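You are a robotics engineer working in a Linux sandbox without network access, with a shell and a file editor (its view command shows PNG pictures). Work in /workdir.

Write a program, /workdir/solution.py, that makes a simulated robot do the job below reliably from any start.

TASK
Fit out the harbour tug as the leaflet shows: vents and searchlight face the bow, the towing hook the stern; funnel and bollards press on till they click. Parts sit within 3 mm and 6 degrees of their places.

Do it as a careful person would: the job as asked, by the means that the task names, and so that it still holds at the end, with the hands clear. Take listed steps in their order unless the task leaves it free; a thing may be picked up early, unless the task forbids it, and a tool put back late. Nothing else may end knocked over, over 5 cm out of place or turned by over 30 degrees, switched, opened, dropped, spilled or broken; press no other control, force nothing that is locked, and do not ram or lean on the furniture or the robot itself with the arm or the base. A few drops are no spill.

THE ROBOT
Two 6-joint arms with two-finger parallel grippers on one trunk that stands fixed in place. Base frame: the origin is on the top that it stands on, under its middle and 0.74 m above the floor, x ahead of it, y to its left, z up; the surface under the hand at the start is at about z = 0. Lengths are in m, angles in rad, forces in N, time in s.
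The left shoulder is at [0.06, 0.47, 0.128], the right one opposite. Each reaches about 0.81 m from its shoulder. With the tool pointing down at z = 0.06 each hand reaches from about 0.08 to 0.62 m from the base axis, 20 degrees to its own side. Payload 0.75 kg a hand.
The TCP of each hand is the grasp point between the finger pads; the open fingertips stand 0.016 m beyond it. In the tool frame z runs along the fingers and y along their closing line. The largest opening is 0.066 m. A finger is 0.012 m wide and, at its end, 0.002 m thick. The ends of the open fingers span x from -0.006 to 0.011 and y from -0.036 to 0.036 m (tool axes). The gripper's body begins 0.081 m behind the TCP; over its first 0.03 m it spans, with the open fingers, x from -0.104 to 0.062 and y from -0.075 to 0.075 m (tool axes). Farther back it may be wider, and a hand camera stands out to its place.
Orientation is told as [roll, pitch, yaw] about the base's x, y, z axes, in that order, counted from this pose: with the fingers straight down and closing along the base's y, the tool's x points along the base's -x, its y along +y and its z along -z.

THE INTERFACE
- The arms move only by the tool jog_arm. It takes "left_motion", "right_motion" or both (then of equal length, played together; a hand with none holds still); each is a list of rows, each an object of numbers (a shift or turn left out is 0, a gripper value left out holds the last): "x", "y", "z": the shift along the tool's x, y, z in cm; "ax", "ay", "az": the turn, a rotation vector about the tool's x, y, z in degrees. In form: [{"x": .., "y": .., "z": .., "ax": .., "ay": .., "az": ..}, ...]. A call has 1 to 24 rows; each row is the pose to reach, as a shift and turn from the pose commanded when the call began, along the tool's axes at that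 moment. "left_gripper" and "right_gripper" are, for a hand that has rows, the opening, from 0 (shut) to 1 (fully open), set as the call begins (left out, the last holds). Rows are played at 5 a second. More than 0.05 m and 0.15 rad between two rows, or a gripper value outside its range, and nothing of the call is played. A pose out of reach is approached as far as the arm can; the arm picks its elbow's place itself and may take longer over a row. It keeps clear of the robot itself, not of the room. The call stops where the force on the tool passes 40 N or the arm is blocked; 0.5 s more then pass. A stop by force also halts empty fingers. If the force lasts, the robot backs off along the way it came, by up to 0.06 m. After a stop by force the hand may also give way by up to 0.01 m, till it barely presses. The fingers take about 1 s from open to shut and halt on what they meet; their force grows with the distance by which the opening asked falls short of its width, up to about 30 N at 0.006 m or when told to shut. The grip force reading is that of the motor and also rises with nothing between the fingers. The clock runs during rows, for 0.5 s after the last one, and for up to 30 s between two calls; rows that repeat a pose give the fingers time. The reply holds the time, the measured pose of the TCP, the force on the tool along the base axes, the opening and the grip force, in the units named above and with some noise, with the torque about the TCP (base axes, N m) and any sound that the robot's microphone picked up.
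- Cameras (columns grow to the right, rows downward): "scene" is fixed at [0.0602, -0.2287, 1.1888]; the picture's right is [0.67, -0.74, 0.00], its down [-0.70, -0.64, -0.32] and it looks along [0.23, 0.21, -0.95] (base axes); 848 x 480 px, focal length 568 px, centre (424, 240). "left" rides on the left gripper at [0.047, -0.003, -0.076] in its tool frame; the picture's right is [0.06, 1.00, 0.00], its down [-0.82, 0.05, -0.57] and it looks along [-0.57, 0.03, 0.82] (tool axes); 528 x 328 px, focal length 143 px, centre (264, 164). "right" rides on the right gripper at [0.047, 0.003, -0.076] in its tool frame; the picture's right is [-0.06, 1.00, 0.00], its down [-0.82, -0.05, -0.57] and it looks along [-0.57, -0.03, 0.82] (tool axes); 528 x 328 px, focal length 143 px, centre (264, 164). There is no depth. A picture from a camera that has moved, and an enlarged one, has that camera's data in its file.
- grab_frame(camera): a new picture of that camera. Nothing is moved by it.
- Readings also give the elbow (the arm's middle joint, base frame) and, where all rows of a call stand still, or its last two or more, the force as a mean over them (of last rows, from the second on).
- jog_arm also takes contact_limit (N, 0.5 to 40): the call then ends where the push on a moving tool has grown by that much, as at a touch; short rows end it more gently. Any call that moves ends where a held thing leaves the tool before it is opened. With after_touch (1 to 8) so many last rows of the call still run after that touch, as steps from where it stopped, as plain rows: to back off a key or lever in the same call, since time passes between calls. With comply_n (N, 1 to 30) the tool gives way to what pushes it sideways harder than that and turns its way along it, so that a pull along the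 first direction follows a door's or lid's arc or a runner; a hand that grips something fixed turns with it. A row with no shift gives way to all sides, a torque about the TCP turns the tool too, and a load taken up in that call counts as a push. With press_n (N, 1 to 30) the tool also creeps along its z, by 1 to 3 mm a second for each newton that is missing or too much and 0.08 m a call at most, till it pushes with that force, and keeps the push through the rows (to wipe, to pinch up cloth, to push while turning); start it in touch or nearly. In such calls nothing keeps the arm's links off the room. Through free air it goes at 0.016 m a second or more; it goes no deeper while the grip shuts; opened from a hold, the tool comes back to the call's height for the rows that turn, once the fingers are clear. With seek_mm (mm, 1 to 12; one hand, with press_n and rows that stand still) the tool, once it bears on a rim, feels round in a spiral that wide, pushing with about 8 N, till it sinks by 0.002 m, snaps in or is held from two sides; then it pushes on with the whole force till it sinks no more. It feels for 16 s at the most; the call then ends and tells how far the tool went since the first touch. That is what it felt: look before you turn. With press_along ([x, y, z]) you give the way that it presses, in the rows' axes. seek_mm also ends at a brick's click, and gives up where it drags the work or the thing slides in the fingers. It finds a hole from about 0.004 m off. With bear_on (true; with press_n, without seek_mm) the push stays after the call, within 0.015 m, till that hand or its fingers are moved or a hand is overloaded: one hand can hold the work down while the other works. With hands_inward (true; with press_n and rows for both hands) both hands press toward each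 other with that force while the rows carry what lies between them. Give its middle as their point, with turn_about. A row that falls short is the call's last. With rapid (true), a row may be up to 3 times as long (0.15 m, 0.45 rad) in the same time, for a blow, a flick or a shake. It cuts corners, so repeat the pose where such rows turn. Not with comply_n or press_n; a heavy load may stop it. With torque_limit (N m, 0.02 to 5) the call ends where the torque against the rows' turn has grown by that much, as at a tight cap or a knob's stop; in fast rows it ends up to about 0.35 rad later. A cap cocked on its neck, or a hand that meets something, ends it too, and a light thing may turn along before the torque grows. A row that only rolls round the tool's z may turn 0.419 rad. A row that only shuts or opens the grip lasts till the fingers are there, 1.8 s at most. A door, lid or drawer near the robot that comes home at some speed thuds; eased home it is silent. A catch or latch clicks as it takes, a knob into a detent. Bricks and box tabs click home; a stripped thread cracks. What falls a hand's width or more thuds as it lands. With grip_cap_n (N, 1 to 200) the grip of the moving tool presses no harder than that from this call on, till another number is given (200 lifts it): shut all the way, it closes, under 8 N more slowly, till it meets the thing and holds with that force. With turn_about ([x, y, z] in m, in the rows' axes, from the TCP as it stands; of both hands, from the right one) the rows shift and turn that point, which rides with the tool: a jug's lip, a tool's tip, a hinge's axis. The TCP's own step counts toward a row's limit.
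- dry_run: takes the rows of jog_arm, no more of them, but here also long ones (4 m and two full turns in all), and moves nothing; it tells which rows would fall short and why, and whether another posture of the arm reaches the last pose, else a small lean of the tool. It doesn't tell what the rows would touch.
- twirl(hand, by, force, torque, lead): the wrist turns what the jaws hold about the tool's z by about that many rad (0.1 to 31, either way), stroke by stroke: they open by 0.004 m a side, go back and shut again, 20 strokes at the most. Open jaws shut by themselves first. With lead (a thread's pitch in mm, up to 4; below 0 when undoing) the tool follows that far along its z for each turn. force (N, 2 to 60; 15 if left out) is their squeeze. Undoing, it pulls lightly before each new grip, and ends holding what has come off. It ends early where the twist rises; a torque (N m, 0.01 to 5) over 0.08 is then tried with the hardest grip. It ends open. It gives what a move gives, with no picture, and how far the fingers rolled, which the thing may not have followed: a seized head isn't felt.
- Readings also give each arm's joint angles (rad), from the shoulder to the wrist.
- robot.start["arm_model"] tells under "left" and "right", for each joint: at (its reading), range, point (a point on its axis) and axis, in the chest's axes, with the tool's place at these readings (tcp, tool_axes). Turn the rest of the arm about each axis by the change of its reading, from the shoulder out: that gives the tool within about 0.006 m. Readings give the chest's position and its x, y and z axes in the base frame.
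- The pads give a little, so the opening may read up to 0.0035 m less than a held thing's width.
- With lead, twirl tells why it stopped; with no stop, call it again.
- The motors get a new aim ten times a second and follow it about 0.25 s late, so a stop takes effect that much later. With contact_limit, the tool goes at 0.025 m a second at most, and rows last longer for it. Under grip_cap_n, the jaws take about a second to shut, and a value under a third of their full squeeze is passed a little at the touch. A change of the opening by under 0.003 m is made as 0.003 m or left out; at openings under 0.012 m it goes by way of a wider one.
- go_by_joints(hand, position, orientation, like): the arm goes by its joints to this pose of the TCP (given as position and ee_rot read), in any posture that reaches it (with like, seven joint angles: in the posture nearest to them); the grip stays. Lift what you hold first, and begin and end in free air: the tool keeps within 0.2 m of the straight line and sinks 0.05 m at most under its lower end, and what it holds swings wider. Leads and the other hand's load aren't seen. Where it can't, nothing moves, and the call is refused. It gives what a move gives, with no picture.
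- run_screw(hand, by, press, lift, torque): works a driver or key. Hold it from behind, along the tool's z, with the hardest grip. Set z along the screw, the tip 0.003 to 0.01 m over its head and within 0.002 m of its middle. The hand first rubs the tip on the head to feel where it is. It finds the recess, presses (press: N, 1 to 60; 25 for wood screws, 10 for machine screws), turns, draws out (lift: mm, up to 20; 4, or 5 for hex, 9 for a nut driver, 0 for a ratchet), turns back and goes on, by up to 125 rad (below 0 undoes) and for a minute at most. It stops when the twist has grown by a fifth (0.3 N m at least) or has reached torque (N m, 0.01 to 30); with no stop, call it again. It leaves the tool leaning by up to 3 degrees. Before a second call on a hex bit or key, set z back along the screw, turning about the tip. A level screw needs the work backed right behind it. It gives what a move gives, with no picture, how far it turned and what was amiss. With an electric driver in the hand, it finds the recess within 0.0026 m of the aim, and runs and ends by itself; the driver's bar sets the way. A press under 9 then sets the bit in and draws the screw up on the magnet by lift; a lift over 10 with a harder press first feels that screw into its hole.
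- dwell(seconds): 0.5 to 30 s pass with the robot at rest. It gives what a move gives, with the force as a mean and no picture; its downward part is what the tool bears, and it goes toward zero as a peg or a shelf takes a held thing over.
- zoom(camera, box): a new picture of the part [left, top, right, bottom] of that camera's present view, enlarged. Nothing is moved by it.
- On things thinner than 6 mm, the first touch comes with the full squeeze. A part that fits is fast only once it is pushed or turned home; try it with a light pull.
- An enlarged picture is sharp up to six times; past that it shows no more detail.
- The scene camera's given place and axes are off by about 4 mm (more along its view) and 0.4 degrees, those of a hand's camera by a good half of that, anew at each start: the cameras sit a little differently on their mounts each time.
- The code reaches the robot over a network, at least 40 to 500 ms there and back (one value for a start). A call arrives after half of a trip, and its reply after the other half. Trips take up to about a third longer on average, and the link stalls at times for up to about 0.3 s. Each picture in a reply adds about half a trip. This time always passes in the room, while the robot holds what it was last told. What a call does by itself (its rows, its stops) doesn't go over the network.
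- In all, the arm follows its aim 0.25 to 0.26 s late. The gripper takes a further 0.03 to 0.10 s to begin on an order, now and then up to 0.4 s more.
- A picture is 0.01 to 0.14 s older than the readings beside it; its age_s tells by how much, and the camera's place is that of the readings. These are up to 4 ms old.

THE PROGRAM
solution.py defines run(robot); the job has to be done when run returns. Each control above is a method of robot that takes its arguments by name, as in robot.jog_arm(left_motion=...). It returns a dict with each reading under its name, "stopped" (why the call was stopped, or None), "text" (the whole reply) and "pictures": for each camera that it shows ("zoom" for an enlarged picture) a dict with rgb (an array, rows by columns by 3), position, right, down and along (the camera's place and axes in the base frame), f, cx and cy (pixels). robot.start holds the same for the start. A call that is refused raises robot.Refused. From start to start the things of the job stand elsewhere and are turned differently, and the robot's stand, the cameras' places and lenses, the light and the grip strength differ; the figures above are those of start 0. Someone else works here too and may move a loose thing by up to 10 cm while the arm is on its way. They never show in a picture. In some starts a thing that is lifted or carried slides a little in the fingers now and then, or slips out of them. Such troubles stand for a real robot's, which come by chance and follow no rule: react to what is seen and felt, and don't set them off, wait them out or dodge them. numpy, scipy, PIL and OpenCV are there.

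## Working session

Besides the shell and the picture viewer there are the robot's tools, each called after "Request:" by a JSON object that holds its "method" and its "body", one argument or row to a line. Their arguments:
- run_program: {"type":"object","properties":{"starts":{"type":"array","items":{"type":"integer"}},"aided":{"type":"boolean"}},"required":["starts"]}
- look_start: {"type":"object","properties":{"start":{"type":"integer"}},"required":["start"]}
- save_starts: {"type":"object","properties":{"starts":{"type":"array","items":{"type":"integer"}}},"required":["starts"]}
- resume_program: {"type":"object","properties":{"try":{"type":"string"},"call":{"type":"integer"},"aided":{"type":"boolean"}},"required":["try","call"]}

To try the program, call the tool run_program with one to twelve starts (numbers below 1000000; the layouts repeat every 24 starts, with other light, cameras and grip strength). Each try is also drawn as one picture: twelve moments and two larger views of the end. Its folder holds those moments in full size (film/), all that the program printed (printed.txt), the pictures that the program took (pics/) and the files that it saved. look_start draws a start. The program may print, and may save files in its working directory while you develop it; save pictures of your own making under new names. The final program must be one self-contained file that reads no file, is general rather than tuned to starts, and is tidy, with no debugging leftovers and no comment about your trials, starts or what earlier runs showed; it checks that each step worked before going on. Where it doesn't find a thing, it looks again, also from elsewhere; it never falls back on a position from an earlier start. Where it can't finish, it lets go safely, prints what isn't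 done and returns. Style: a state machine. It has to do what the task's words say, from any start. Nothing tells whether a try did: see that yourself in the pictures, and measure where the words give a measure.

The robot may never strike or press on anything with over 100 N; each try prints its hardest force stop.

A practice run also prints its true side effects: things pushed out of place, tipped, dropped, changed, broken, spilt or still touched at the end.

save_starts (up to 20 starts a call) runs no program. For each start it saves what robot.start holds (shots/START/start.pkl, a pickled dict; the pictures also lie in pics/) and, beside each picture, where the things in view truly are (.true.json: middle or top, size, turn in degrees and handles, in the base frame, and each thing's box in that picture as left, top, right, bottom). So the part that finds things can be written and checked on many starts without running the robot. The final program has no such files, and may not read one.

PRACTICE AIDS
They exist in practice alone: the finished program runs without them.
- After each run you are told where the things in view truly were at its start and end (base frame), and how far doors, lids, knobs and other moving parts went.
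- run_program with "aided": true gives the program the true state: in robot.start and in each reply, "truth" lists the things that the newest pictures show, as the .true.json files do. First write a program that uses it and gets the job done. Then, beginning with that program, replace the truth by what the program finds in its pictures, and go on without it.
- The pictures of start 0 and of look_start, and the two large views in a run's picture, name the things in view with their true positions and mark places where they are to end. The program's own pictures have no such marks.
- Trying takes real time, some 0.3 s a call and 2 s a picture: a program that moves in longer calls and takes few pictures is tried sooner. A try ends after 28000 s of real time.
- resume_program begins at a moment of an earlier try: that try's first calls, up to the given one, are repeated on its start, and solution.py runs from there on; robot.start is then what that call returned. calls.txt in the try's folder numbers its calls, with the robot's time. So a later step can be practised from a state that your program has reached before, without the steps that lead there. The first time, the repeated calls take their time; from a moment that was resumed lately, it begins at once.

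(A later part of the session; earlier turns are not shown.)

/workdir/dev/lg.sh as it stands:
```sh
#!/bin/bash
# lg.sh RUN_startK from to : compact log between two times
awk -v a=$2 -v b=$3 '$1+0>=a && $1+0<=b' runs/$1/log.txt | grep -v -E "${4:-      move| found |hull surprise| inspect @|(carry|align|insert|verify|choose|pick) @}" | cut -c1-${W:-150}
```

```bash
cd /workdir; ls; ls runs | tail -30; for d in runs/035_*; do echo "== $d"; cat $d/events.txt; done
```

```text
dev
log.txt
m1.png
pics
runs
shots
solution.py
src
start0
t1.png
t2.png
t3.png
t_leaf.png
t_mos.png
031_start1033
031_start1037
031_start1039
031_start1040
032_start1022
033_start1022
034_start1041
034_start1042
034_start1043
034_start1050
034_start1051
034_start1052
034_start1054
034_start1055
034_start1058
034_start1059
034_start1060
034_start1062
035_start2016
035_start2017
035_start2018
035_start2019
035_start2020
035_start2021
035_start2022
035_start2023
035_start2024
035_start2025
035_start2026
035_start2027
== runs/035_start2016
166s TROUBLE carry drive motor stopped in row 1 (left hand): the held thing left the tool; the commanded pose is now the measured one
168s find_dropped drive motor
175s look_about drive motor
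199s TROUBLE carry drive motor stopped in row 4 (left hand): the held thing left the tool; the commanded pose is now the measured one
201s find_dropped drive motor
208s look_about drive motor
324s    #96 seated False drive motor sup0.82 n476 tint0.46 sh1.00 s146 [  3.2  -0.3   1.2  -1.1 -11.9  -0.9] v [-136.]
1182s TROUBLE carry wheelhouse roof stopped in row 5 (right hand): the held thing left the tool; the commanded pose is now the measured one
1184s find_dropped wheelhouse roof
1191s look_about wheelhouse roof
1226s    #265 seated False wheelhouse roof sup0.72 n358 tint0.93 sh1.00 s140 [ 1.3  1.5  0.6  0.2  0.  -0.4] v [-68.]
1241s    #274 seated False wheelhouse roof sup0.69 n360 tint0.83 sh1.00 s133 [ 0.7  1.6 -0.3 -0.1  0.1 -0.1] v [-339.]
== runs/035_start2017

== runs/035_start2018
279s    #102 seated False radio receiver sup0.85 n248 tint0.76 sh1.00 s121 [-0.3 -2.3  0.6 -5.9  0.  -0.4] v [-264.]
283s    #104 seated False radio receiver sup0.80 n314 tint0.58 sh1.00 s117 [-0.3 -3.6  1.5 -8.1  0.1 -0.6] v [-331.]
287s    #106 seated False radio receiver sup0.87 n238 tint0.60 sh1.00 s112 [-0.2 -3.4  1.8 -8.3 -1.6  0.4] v [-402.]
287s mend radio receiver
301s TROUBLE press radio receiver stopped in row 8 (right hand): the force on the tool passed its limit at 40 N (the readings are from after the stop); the commanded pose is now the measured one
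305s    #109 seated False radio receiver sup0.89 n225 tint0.92 sh1.00 s132 [ 0.4 -4.9  1.7 -8.3  0.3 -0.1] v [-477.]
308s    #111 seated False radio receiver sup0.79 n313 tint0.58 sh1.00 s116 [ 0.1 -4.7  1.3 -7.9  0.1 -0.9] v [-559.]
311s    #113 seated False radio receiver sup0.87 n200 tint0.76 sh1.00 s108 [ 0.6 -4.2  1.  -6.6 -0.5  0.1] v [-617.]
311s mend radio receiver
== runs/035_start2019
247s    #90 seated False radio receiver sup0.84 n278 tint0.94 sh1.00 s148 [-3.  -0.3  0.7  0.4 11.1  1.5] v [-267.]
259s    #92 seated False radio receiver sup0.81 n269 tint0.64 sh1.00 s111 [-2.7 -0.4  1.5  0.5  9.2  1.1] v [-356.]
262s    #94 seated False radio receiver sup0.77 n192 tint0.71 sh1.00 s90 [-1.8  0.6  1.   2.4  7.8  0.3] v [-409.]
262s mend radio receiver
279s TROUBLE press radio receiver stopped in row 9 (right hand): the force on the tool passed its limit at 40 N (the readings are from after the stop); the commanded pose is now the measured one
282s    #97 seated False radio receiver sup0.83 n260 tint0.92 sh1.00 s146 [-2.2  0.1  1.5 -0.1 10.1  1.1] v [-500.]
285s    #99 seated False radio receiver sup0.78 n251 tint0.81 sh1.00 s126 [-1.1  0.3  1.9  0.8 10.7  1.4] v [-576.]
288s    #101 seated False radio receiver sup0.80 n222 tint0.69 sh1.00 s110 [-2.2  0.5  2.6  2.3 10.5  1.4] v [-643.]
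288s mend radio receiver
304s    click False radio receiver F 20
== runs/035_start2020
990s thud in carry wheelhouse roof
990s TROUBLE carry wheelhouse roof stopped in row 11 (right hand): the held thing left the tool; the commanded pose is now the measured one
992s find_dropped wheelhouse roof
999s look_about wheelhouse roof
1007s look_about wheelhouse roof
== runs/035_start2021

== runs/035_start2022
668s    grasp False towing post w 18.6 of 14.0
672s look_about towing post
742s look_about cowl vent
777s TROUBLE pick cowl vent the arm fell short
1044s    #294 seated False mast sup0.70 n174 tint0.71 sh1.00 s139 [ 0.1 -0.2 -0.1  0.   0.2 -6.9] v [-341.]
1046s    #296 seated False mast sup0.66 n193 tint0.42 sh1.00 s120 [ 0.5 -0.5 -0.4  0.1  0.4 -4.4] v [-419.]
1048s    #298 seated False mast sup0.76 n242 tint0.66 sh1.00 s216 [-0.1 -0.5  0.1  0.2  0.2 -7.1] v [-444.]
1048s mend mast
== runs/035_start2023

== runs/035_start2024

== runs/035_start2025
327s look_about bollard
393s    grasp False bollard w 4.8 of 22.0
397s look_about bollard
912s give_up 
== runs/035_start2026

== runs/035_start2027
```

```bash
cd /workdir; wc -l src/*.py
```

```text
   117 src/a_geom.py
   194 src/b_shape.py
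   213 src/c_view.py
   219 src/d_things.py
   143 src/d_with_kit.py
   244 src/e_arm.py
   127 src/f_rig.py
   306 src/g_site.py
    77 src/h_moves.py
   367 src/i_find.py
   454 src/j_plan.py
   249 src/k_hand.py
   430 src/l_job.py
  3140 total
```

```bash
cd /workdir; W=220 dev/lg.sh 035_start2025 280 470 | head -150
```

```text
 283.1    ground [ 0.1 -0.  -0.3 -0.  -0.  -0. ]
 283.1    #88 seated True radio receiver sup0.92 n237 tint0.87 sh1.00 s136 [-0.2  0.7 -0.  -0.1 -0.   0.1] v [-320.]
 283.1 review @185
 291.9    ground [-0.1  0.2 -0.   0.1  0.  -0.1]
 291.9    #90 seated True drive motor sup0.81 n354 tint0.42 sh0.97 s139 [-0.3  0.4  0.4 -0.5 -0.5  0. ] v [-499.]
 291.9 review @189
 291.9    ground [-0.1  0.2 -0.   0.   0.  -0. ]
 291.9    #92 seated True ballast weight sup0.84 n130 tint0.81 sh0.74 s62 [-0.4  0.2  0.2  0.2  0.1 -0.1] v [-203.]
 291.9 review @191
 305.1    ground [-0.9 -0.4 -0.2 -0.1  0.1 -0.1]
 305.1    #94 seated True battery pack sup0.64 n297 tint0.42 sh1.00 s66 [-0.2 -0.   0.1 -0.1  0.4 -0.1] v [-536.]
 305.1 review @196
 307.6    ground [ 0.8  0.7  0.8  0.1 -0.1 -0.1]
 307.6    #96 seated True radio receiver sup0.82 n312 tint0.45 sh1.00 s107 [-0.1  0.3 -0.6 -0.  -0.3  0. ] v [-415.]
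 307.6 plan_move @199
 307.6 approach @199 bollard left w22 [25d o10 c15.8 sk37|7d o14 c0.2] stage [462.  31.   7.]
 326.6    #97 confirm bollard sup0.01 n160 tint0.07 sh1.00 s-97 [-1.   1.3  0.   0.   0.   0.5]
 326.6 look_about @204
 326.6 EVENT look_about bollard
 326.6 search_deck @207
 326.6 plan_move @207
 326.6 approach @207 towing post right w14 [0d o14 c0.0 sk0|0d o14 c0.0] stage [ 485. -101.   15.]
 346.4    #101 confirm towing post sup0.75 n101 tint0.89 sh1.00 s72 [ 0.3  0.1  0.4 -0.1 -0.  -0.1]
 355.2    grasp True towing post w 12.7 of 14.0
 363.8    #102 grip sup0.60 n141 tint0.77 sh1.00 s46 [-0.7  0.  -1.1  0.2  1.5 -0.5] w 12.7
 363.8 set_down @222
 367.8    bear 1.0 left -0.5 at [-0.4 -0.3 -1.5 -0.1  0.3  0. ]
 372.4 plan_move @227
 372.4 approach @227 bollard right w22 [40d o8 c15.6 side sk21|7d o14 c0.2] stage [443. -26.   8.]
 379.4    #104 confirm bollard sup0.68 n152 tint0.38 sh1.00 s41 [-0.1  1.   0.2  0.   0.   0.3]
 393.0 EVENT    grasp False bollard w 4.8 of 22.0
 396.8 look_about @239
 396.8 EVENT look_about bollard
 396.8 search_deck @243
 396.8 plan_move @243
 396.8 approach @243 engine casing left w58 [0d o8 c0.0 sk0|0d o8 c0.0] seat [366. 399.  24.]
 410.8    #109 confirm engine casing sup0.83 n308 tint0.87 sh1.00 s474 [-1.  -0.2  0.3 -0.   0.2  0.1]
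 420.3    grasp True engine casing w 56.9 of 58.0
 424.7    #110 grip sup0.69 n381 tint0.71 sh1.00 s330 [ 0.1  0.1 -0.6 -0.5 -0.1 -0. ] w 56.9
 424.7    ground [-0.1  0.4 -0.   0.   0.  -0. ]
 430.6    bear 2.5 left -4.7 at [-0.2  0.   3.2  0.3  0.1 -0.1]
 432.4    bear 13.0 left -1.4 at [-0.3  0.1 -1.5  0.2  0.1 -0.1]
 432.4    #112 grip sup0.67 n335 tint0.69 sh1.00 s272 [ 0.  -0.1 -1.3  0.2  0.5 -0.1] w 56.9
 432.4    TRY engine casing True 1 [-0.1 -0.2 -0.1 -0.3 -0.1 -0. ] rise 0.2 lean 0
 439.3    ground [ 0.3 -0.4 -0.  -0.1 -0.1  0. ]
 439.3    #114 seated True engine casing sup0.70 n347 tint0.88 sh1.00 s362 [-0.4  0.6  0.   0.1 -0.1  0. ] v [-1529.  -434. -1555.]
 439.3 plan_move @268
 439.3 approach @268 deckhouse right w58 [7d o5 c2.1 sk0|8d o8 c0.1] seat [ 427. -354.   25.]
 447.8    #115 confirm deckhouse sup0.89 n367 tint0.88 sh0.94 s509 [-1.6 -0.4 -0.1  0.1  0.  -0. ]
 458.6    grasp True deckhouse w 57.1 of 58.0
 464.5    #116 grip sup0.85 n424 tint0.73 sh0.86 s382 [-0.2 -0.  -0.4 -0.  -0.   0.2] w 57.1
 464.5    ground [-0.1 -0.   0.6  0.   0.   0. ]
 468.4    bear 2.5 left -5.1 at [-0.9 -0.7  2.7 -0.3  0.2 -0.1]
 469.6    bear 7.0 left -1.1 at [-0.9 -1.  -1.3 -0.3  0.3 -0.1]
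 469.6    #118 grip sup0.89 n424 tint0.73 sh0.86 s403 [ 0.   0.  -0.2 -0.3  0.5 -0. ] w 57.1
 469.6    TRY deckhouse True 1 [-0.7 -0.7 -0.8  0.2  0.  -0.1] rise -0.6 lean 7
```

```bash
cd /workdir; cat src/l_job.py
```

```text
# ---------------------------------------------------------------- the job


class Job:
    """The state machine: each state does one step, checks it, and gives the next state."""

    MOST_TRIES, MOST_PRESSES, MOST_SEARCHES, MOST_TROUBLES = 16, 5, 4, 40
    BUILT_OVER = (2, 3, 7, 8)

    def __init__(self, robot):
        self.rig = Rig(robot, self.hear)
        self.site = Site(self.rig)
        self.arms = list(self.rig.arms.values())
        self.slot = self.move = self.thing = self.arm = self.seat = self.hunch = None
        self.most_fitted = self.tries = self.misses = self.searches = self.troubles = self.repeats = self.pecks = 0
        self.upset = self.quitting = False
        self.stations, self.fits, self.last_seen = [], [], None

    def hear(self, snapped):
        """Notes that the clicking part nearest to a hand has snapped home, or has popped off again."""
        def distance(slot):
            return min(gap(arm.pose(), self.site.place_of(slot))[0] for arm in self.arms)
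        if self.site.hull_start is not None:
            slot = min((slot for slot in self.site.slots if slot.kind.clicks), key=distance)
            slot.clicked, slot.reviewed = snapped, False

    def wake(self):
        for arm in self.arms:
            arm.take_up()
        for arm in self.arms:
            park(self.site, arm)
        return self.find_hull

    def find_hull(self):
        """Looks for the hull from above, or else with the hands' cameras."""
        site = self.site
        if site.find_hull(self.rig.shoot("scene")):
            return self.measure
        for arm in self.arms:
            travel(site, arm, arm.chain.solve(tool_at([0.33, arm.chain.base[1, 3] / 4, 0.3], 0))[0])
            if site.find_hull(self.rig.shoot(arm.side)):
                return self.measure
        return self.give_up

    def measure(self):
        """Finds the leaflet's stand, and how the arms' readings are off."""
        site = self.site
        for arm in self.arms:
            park(site, arm)
        shot = self.rig.shoot("scene")
        site.find_leaflet(shot)
        site.learn_from_hull(self.rig.shoot("scene", apply(site.hull(), HULL.box), 0.03))
        for arm in self.arms:
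            calibrate(site, arm)
            park(site, arm)
        site.find_leaflet(shot)
        self.last_seen = site.hull()[:3, 3]
        return self.survey

    def survey(self):
        """Looks over the whole table from above."""
        site = self.site
        for arm in self.arms:
            park(site, arm)
        site.unseen = table_points(site)
        scan(site, "scene", self.upset)
        return self.inspect

    def inspect(self):
        """Takes a hand's camera to one part that is unsure, or to one place that has been hidden."""
        site = self.site
        unsure = [thing for thing in site.loose() if thing.wants_a_look()]
        if unsure:
            thing = min(unsure, key=lambda thing: min(np.linalg.norm(thing.middle() - arm.pose()[:3, 3]) for arm in self.arms))
            arm = look_at(site, thing.skin(), 0.19 + 0.05 * bool(site.missing()), [thing], thing.eyes)
            thing.eyes.append(self.rig.eye(arm.side if arm else "scene")[:3, 3])
        elif site.missing() and len(site.unseen):
            near = np.linalg.norm(site.unseen[:, None] - site.unseen, axis=2) < 0.07
            best = np.argmax(near.sum(1) / (0.3 + np.linalg.norm(site.unseen - self.last_seen, axis=1)) ** 4)
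            arm = look_at(site, site.unseen[near[best]], 0.25)
            site.unseen = site.unseen[np.linalg.norm(site.unseen - site.unseen[best], axis=1) > 0.03]
        else:
            return self.search_deck if site.missing() and self.stations else self.choose
        if arm:
            scan(site, arm.side, self.upset)
        return self.inspect

    def look_about(self):
        """Looks for a part near the hand, when it isn't where it was thought to be."""
        site, thing = self.site, self.thing
        if thing in site.things:
            site.things.remove(thing)
        self.last_seen, self.upset = thing.middle(), self.upset or thing.kind.slender
        deck_first = self.last_seen[2] > 0.07 and self.misses % 3 < 2
        self.stations = deck_stations(site, self.last_seen, 0.16) if deck_first else []
        if deck_first:
            take_stock_aboard(site, self.rig.shoot(self.arm.side, thing.corners(), 0.04))
        scan(site, self.arm.side, self.upset)
        return self.search_deck

    def search_deck(self):
        """Looks for missing parts on one stretch of the deck."""
        site = self.site
        if not site.missing():
            return self.inspect
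        if not self.stations:
            return self.survey
        points = self.stations.pop(0)
        arm = look_at(site, points, 0.2, [slot.thing for slot in site.fitted()], slant=0.25 * self.searches)
        if arm:
            site.learn_from_hull(self.rig.zoom(arm.side, *CLEAR_OF_FINGERS))
            take_stock_aboard(site, self.rig.shoot(arm.side, points, 0.02))
        return self.search_deck

    def choose(self):
        """Turns to the next slot, once the parts that it would cover have had a second look."""
        site, self.thing, self.move = self.site, None, None
        slot = next((slot for slot in site.slots if not slot.thing), None)
        due = [done for done in site.fitted() if not done.reviewed
               and (not slot or done.step < slot.step and (done.step in self.BUILT_OVER or done.wants_click()))]
        if self.quitting or not slot and not due:
            return self.finish
        self.slot = due[0] if due else slot
        if due:
            return self.review
        if any(thing.wants_a_look() for thing in site.loose()):
            return self.inspect
        if site.missing() and self.searches < (self.MOST_SEARCHES if slot.kind in site.missing() else 1):
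            self.searches, self.upset = self.searches + 1, True
            self.stations = deck_stations(site, self.last_seen, 1.0) if slot.kind in site.missing() else []
            return self.survey
        self.tries = 1 if len(site.fitted()) > self.most_fitted else self.tries + 1
        self.most_fitted = max(self.most_fitted, len(site.fitted()))
        return self.plan_move if site.loose(slot.kind) and self.tries <= self.MOST_TRIES else self.give_up

    def plan_move(self):
        """Plans the next move: one that keeps a later part within reach, or else one for the slot."""
        site, kind, move = self.site, self.slot.kind, None
        for thing in site.loose() if self.slot.step > 2 else ():
            if not move and not thing.vetted and thing.kind is not kind:
                move = forestall(site, thing)
                thing.vetted = not move or self.tries > 5
        if not move:
            self.misses += 1
            move, cost, self.slot = plan(site, kind)
            for thing in site.loose(kind) if cost > 3 * EASY_COST else ():
                other = make_room(site, thing) or (None if move else fetch(site, thing))
                if other:
                    move = other
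                    break
            if not move or self.misses % 4 == 0:
                things = [move.thing] if move else site.loose(kind)
                move = next(filter(None, (shove_aside(site, thing) for thing in things if not thing.aboard())), move)
        if not move:
            for thing in site.loose(kind):
                thing.sure, thing.eyes = thing.aboard(), []
            return self.inspect
        self.move, self.thing, self.arm, self.repeats, self.hunch = move, move.thing, move.arm, 0, None
        return self.shove if isinstance(move, Shove) else self.approach

    def shove(self):
        """Slides a part that the fingers can't get round to a freer place."""
        site, thing, arm, take = self.site, self.thing, self.arm, self.move.take
        go_above(site, take, take.empty, take.opening)
        before = thing.middle()
        if look_again(site, self.rig.shoot(arm.side, thing.corners(), 0.03), thing):
            if np.linalg.norm(thing.middle() - before) > 5 * MM:
                return self.choose
            self.upset = True
            for shift in [0.01 * unit(take.empty), 0 * UP] + take.loaded:
                go(arm, shifted(take.tool, shift), 0.008)
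        return self.look_about

    def approach(self):
        """Takes the hand near the part, and has a last look at how that lies."""
        site, thing, move, planned = self.site, self.thing, self.move, self.move.take
        go_above(site, planned, planned.empty, planned.opening)
        held, room = inverse(thing.pose) @ planned.tool, Room(site.solids([thing]))
        tight = room.for_hand(planned.tool[None], planned.opening)[0]
        if not look_again(site, self.rig.shoot(self.arm.side, thing.corners(), 0.03), thing):
            return self.look_about
        tool, room = thing.pose @ held, Room(site.solids([thing]))
        take = Stance(room, thing.kind, thing.pose).best_access(self.arm, tool[None], [planned.grip], move.width)
        self.repeats += 1
        if not take or take.cost > planned.cost + EASY_COST or self.repeats > 3:
            shift, turn = gap(tool, planned.tool)
            if shift > 4 * MM or turn > 5 * DEG or room.for_hand(planned.tool[None], planned.opening)[0] < tight - 3 * MM:
                return self.choose
            planned.tool = shifted(planned.tool, apply(tool, PAD[:3, 3]) - apply(planned.tool, PAD[:3, 3]))
            return self.pick
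        shift, turn = gap(shifted(take.tool, take.empty), shifted(planned.tool, planned.empty))
        move.take = take
        return self.approach if shift > 0.012 or turn > 0.15 else self.pick

    def pick(self):
        thing, arm, take = self.thing, self.arm, self.move.take
        go(arm, shifted(take.tool, take.empty))
        if thing.aboard():
            self.site.doubt_fitted()
        if not grasp(take, thing, self.move.width):
            self.upset = True
            arm.shunned.append(take.tool)
            arm.set_fingers(take.opening)
            go(arm, shifted(take.tool, take.empty))
            return self.look_about
        thing.holder, arm.load, self.repeats = arm, thing, 0
        for shift in take.loaded:
            go(arm, shifted(take.tool, shift))
        return self.carry

    def carry(self):
        """Takes the part to just over its target, or over the open table if it sits badly in the fingers."""
        move, arm = self.move, self.arm
        self.repeats += 1
        leave = self.repeats < 5 and move.target.access_with(arm, self.thing.grip, move.width)
        if not leave or leave.cost > move.worst_leave:
            move.target, leave = place_for_load(self.site, arm, move.width) or way_back(self.site, move)
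            move.worst_leave = leave.cost + 2 * EASY_COST
        move.leave = leave
        go_above(self.site, leave, leave.loaded[-1])
        return self.align

    def align(self):
        """Looks at how the part sits in the fingers, and at where it is to go."""
        site, move, arm, thing = self.site, self.move, self.arm, self.thing
        if is_empty(arm, move.width):
            raise Trouble("the part is gone from the fingers")
        if not study_grip(site, arm) and move.target.seated and self.tries < 3:
            return self.put_aside
        shift, turn = gap(move.leave.grip, thing.grip)
        if (shift > 4 * MM or turn > 6 * DEG) and self.repeats < 6:
            return self.carry
        self.seat = move.leave.tool @ move.leave.grip
        if move.target.seated:
            self.seat = study_ground(site, arm, self.slot) @ inverse(move.target.pose) @ self.seat
            self.hunch, self.pecks = (self.hunch, self.pecks) if self.hunch else (Hunch(), 0)
            return self.insert if not self.slot.bearer or self.slot.bearer.reviewed else self.put_aside
        take_stock(site, self.rig.shoot(arm.side, apply(self.seat, thing.model.box), 0.04))
        room, leave = Room(site.solids()), move.leave
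        if min(room.for_load(self.seat[None], thing.model), room.for_hand(leave.tool[None], leave.opening)) < LEAST_ROOM:
            return self.put_aside if self.repeats < 8 else self.set_down
        return self.set_down

    def put_aside(self):
        """Gives up on the target, so that the part is carried to the open table."""
        self.repeats = max(self.repeats, 5)
        return self.carry

    def set_down(self):
        thing, arm = self.thing, self.arm
        tool = self.seat @ inverse(thing.grip)
        go(arm, shifted(tool, 0.008 * UP))
        bear_down(arm, shifted(tool, -MM * UP), 1.0, 0.006)
        thing.pose, thing.cov = self.seat, level_doubt(self.seat, 3, 0.5, 0.4, 4)
        thing.moves, thing.vetted, thing.holder = thing.moves + 1, True, None
        self.let_go(0.0)
        return self.choose

    def insert(self):
        """Makes one try at the seat; after a miss the grip is looked at anew."""
        site, thing, arm, slot = self.site, self.thing, self.arm, self.slot
        self.pecks += 1
        if try_seat(site, arm, slot, self.seat, self.hunch, 5.0 if thing.kind.clicks else 5.0 + min(2 * self.tries, 8)):
            if slot.bearer and not thing.kind.clicks:
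                self.seat = site.home_of(slot)
                take_up_play(arm, self.seat)
            site.fit_into(slot, thing)
            self.fits = []
            self.let_go(1.5)
            return self.verify
        study_grip(site, arm)
        shift, turn = gap(self.move.leave.grip, thing.grip)
        if self.pecks % 6 and shift < 4 * MM and turn < 6 * DEG:
            return self.insert
        go(arm, shifted(arm.pose(), 0.02 * UP))
        arm.take_up()
        if self.pecks >= 12 + 2 * min(self.tries, 4):
            arm.shunned.append(self.move.leave.tool)
            return self.put_aside
        return self.carry

    def let_go(self, force):
        """Centres the part, opens the fingers while it bears on its seat with a force, and draws the hand away."""
        arm, leave = self.arm, self.move.leave
        nudge = np.clip(1.5 * (self.seat - arm.pose() @ self.thing.grip)[:3, 3], -MM, MM) * [1, 1, 0]
        arm.load, self.misses = None, 0
        arm.slide(shifted(arm.pose(), nudge), push=-force * UP)
        here = arm.pose()
        arm.set_fingers(leave.opening)
        if gap(here, arm.pose())[0] > 1.5 * MM:
            ease_to(arm, here, (1.0, 1.0, 1.0), 2)
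        go(arm, shifted(here, leave.empty))

    def review(self):
        """Goes for a second look at a fitted part, from a side that shows its height."""
        site, thing = self.site, self.slot.thing
        self.thing, self.slot.reviewed, thing.eyes, self.fits = thing, True, [], []
        if not seen_aslant(site, self.arm, thing):
            self.arm = look_at(site, thing.skin(), 0.18, [thing], slant=0.7) or self.arm
        return self.verify

    def verify(self):
        """Looks whether the part sits in its place, and again from elsewhere if it doesn't seem to."""
        site, thing, slot = self.site, self.thing, self.slot
        if self.fits:
            self.arm = look_at(site, thing.skin(), 0.17, [thing], thing.eyes, 0.6) or self.arm
        self.seat = study_ground(site, self.arm, slot)
        shot = self.rig.shoot(self.arm.side, apply(self.seat, thing.model.box), 0.014)
        self.fits.append(study_seated(site, shot, thing, self.seat))
        thing.eyes.append(shot.pose()[:3, 3])
        if sum(1 if fit.seated else -int(borne_out(fit)) for fit in self.fits) < 1:
            if len(self.fits) == 1 and self.move and not borne_out(self.fits[0]):
                return self.feel
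            return self.verify if len(self.fits) < 3 + any(fit.seated for fit in self.fits) else self.mend
        play = np.clip((inverse(self.seat) @ self.fits[-1].pose)[:3, 3], -MM, MM) * [0.6, 0.6, 0]
        thing.pose, self.searches = site.place_of(slot) @ frame(play), 0
        return self.press if slot.wants_click() and slot.presses < self.MOST_PRESSES else self.choose

    def feel(self):
        """Shuts the fingers that have just let go of a part, in case it has stayed on one of them."""
        thing, arm = self.thing, self.arm
        arm.set_fingers(0.0)
        if is_empty(arm, self.move.width):
            arm.set_fingers(self.move.leave.opening)
            return self.verify
        self.slot.clear()
        thing.slot, thing.holder, arm.load, self.repeats = None, arm, thing, 0
        return self.carry

    def mend(self):
        """Decides what is to be done about a part that isn't in its place."""
        thing, slot, fit = self.thing, self.slot, max(self.fits, key=lambda fit: fit.support)
        if borne_out(fit) and on_its_stud(thing.kind, self.seat, fit.pose) and slot.presses < 2 and thing.votes.argmax() == 0:
            return self.press
        slot.clear()
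        self.site.doubt_fitted()
        thing.slot, self.upset = None, True
        if not borne_out(fit):
            return self.look_about
        thing.pose = fit.pose
        thing.face_as_seen()
        thing.cov = level_doubt(thing.pose, 1, 1, 2, 2)
        return self.choose

    def press(self):
        """Presses a part home with the shut fingertips."""
        site, thing, slot = self.site, self.thing, self.slot
        slot.presses, thing.eyes, self.fits, self.move = slot.presses + 1, [], [], None
        access = way_to_press(site, thing)
        if access:
            self.arm = arm = access.arm
            go_above(site, access, access.empty, 0.0)
            top = apply(study_ground(site, arm, slot), thing.kind.crown)
            tool = shifted(access.tool, top - apply(thing.pose, thing.kind.crown))
            touch_top(arm, slot, tool)
            press_home(arm, slot, min(28 + slot.presses, 30) if thing.kind.clicks else 20)
            go(arm, shifted(tool, 0.01 * UP))
            go(arm, shifted(tool, access.empty))
            arm.set_fingers(FULL_OPENING / 2)
            if slot.wants_click():
                arm.shunned.append(access.tool)
        return self.verify

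    def recover(self):
        """Gets the arms going again after a step went wrong."""
        site, arm, thing = self.site, self.arm, self.thing
        self.troubles += 1
        self.quitting |= self.troubles > self.MOST_TROUBLES
        if self.troubles > self.MOST_TROUBLES + 6:
            return self.report
        if arm and arm.load:
            self.rig.call("dwell", seconds=1.0)
            if is_empty(arm, self.move.width):
                thing.pose, thing.holder, arm.load = arm.pose() @ thing.grip, None, None
                return self.find_dropped
        for one in self.arms:
            if one.adrift:
                back_off(site, one)
        if arm and arm.load:
            arm.shunned.append(self.move.leave.tool)
            return self.put_aside if self.quitting else self.carry
        if self.quitting:
            return self.finish
        if self.last_seen is None:
            return self.find_hull if site.hull_start is None else self.measure
        if thing and thing.slot:
            return self.verify
        if self.move:
            self.move.arm.shunned.append(self.move.take.tool)
        return self.inspect

    def find_dropped(self):
        """Frees the hand from which a part has slipped; over its seat, the part may have fallen into place."""
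        thing, arm, slot = self.thing, self.arm, self.slot
        self.upset = True
        self.site.things.remove(thing)
        for one in self.arms:
            back_off(self.site, one)
        arm.set_fingers(FULL_OPENING)
        if not self.move.target.seated or np.linalg.norm((thing.pose - self.move.target.pose)[:2, 3]) > 0.01:
            return self.look_about
        self.site.things.append(thing)
        self.site.fit_into(slot, thing)
        self.fits, self.move = [], None
        return self.verify

    def give_up(self):
        self.quitting = True
        return self.finish

    def finish(self):
        for arm in self.arms:
            park(self.site, arm)
        return self.report

    def report(self):
        undone = [slot.kind.name + (" (no click was heard)" if slot.thing else "")
                  for slot in self.site.slots if not slot.thing or slot.wants_click()]
        print("Not fitted: " + ", ".join(undone) if undone else "The tug is fitted out.")


def run(robot):
    job = Job(robot)
    state = job.wake
    while state:
        try:
            state = state()
        except (Trouble, ValueError, IndexError, cv2.error):
            state = job.recover
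```

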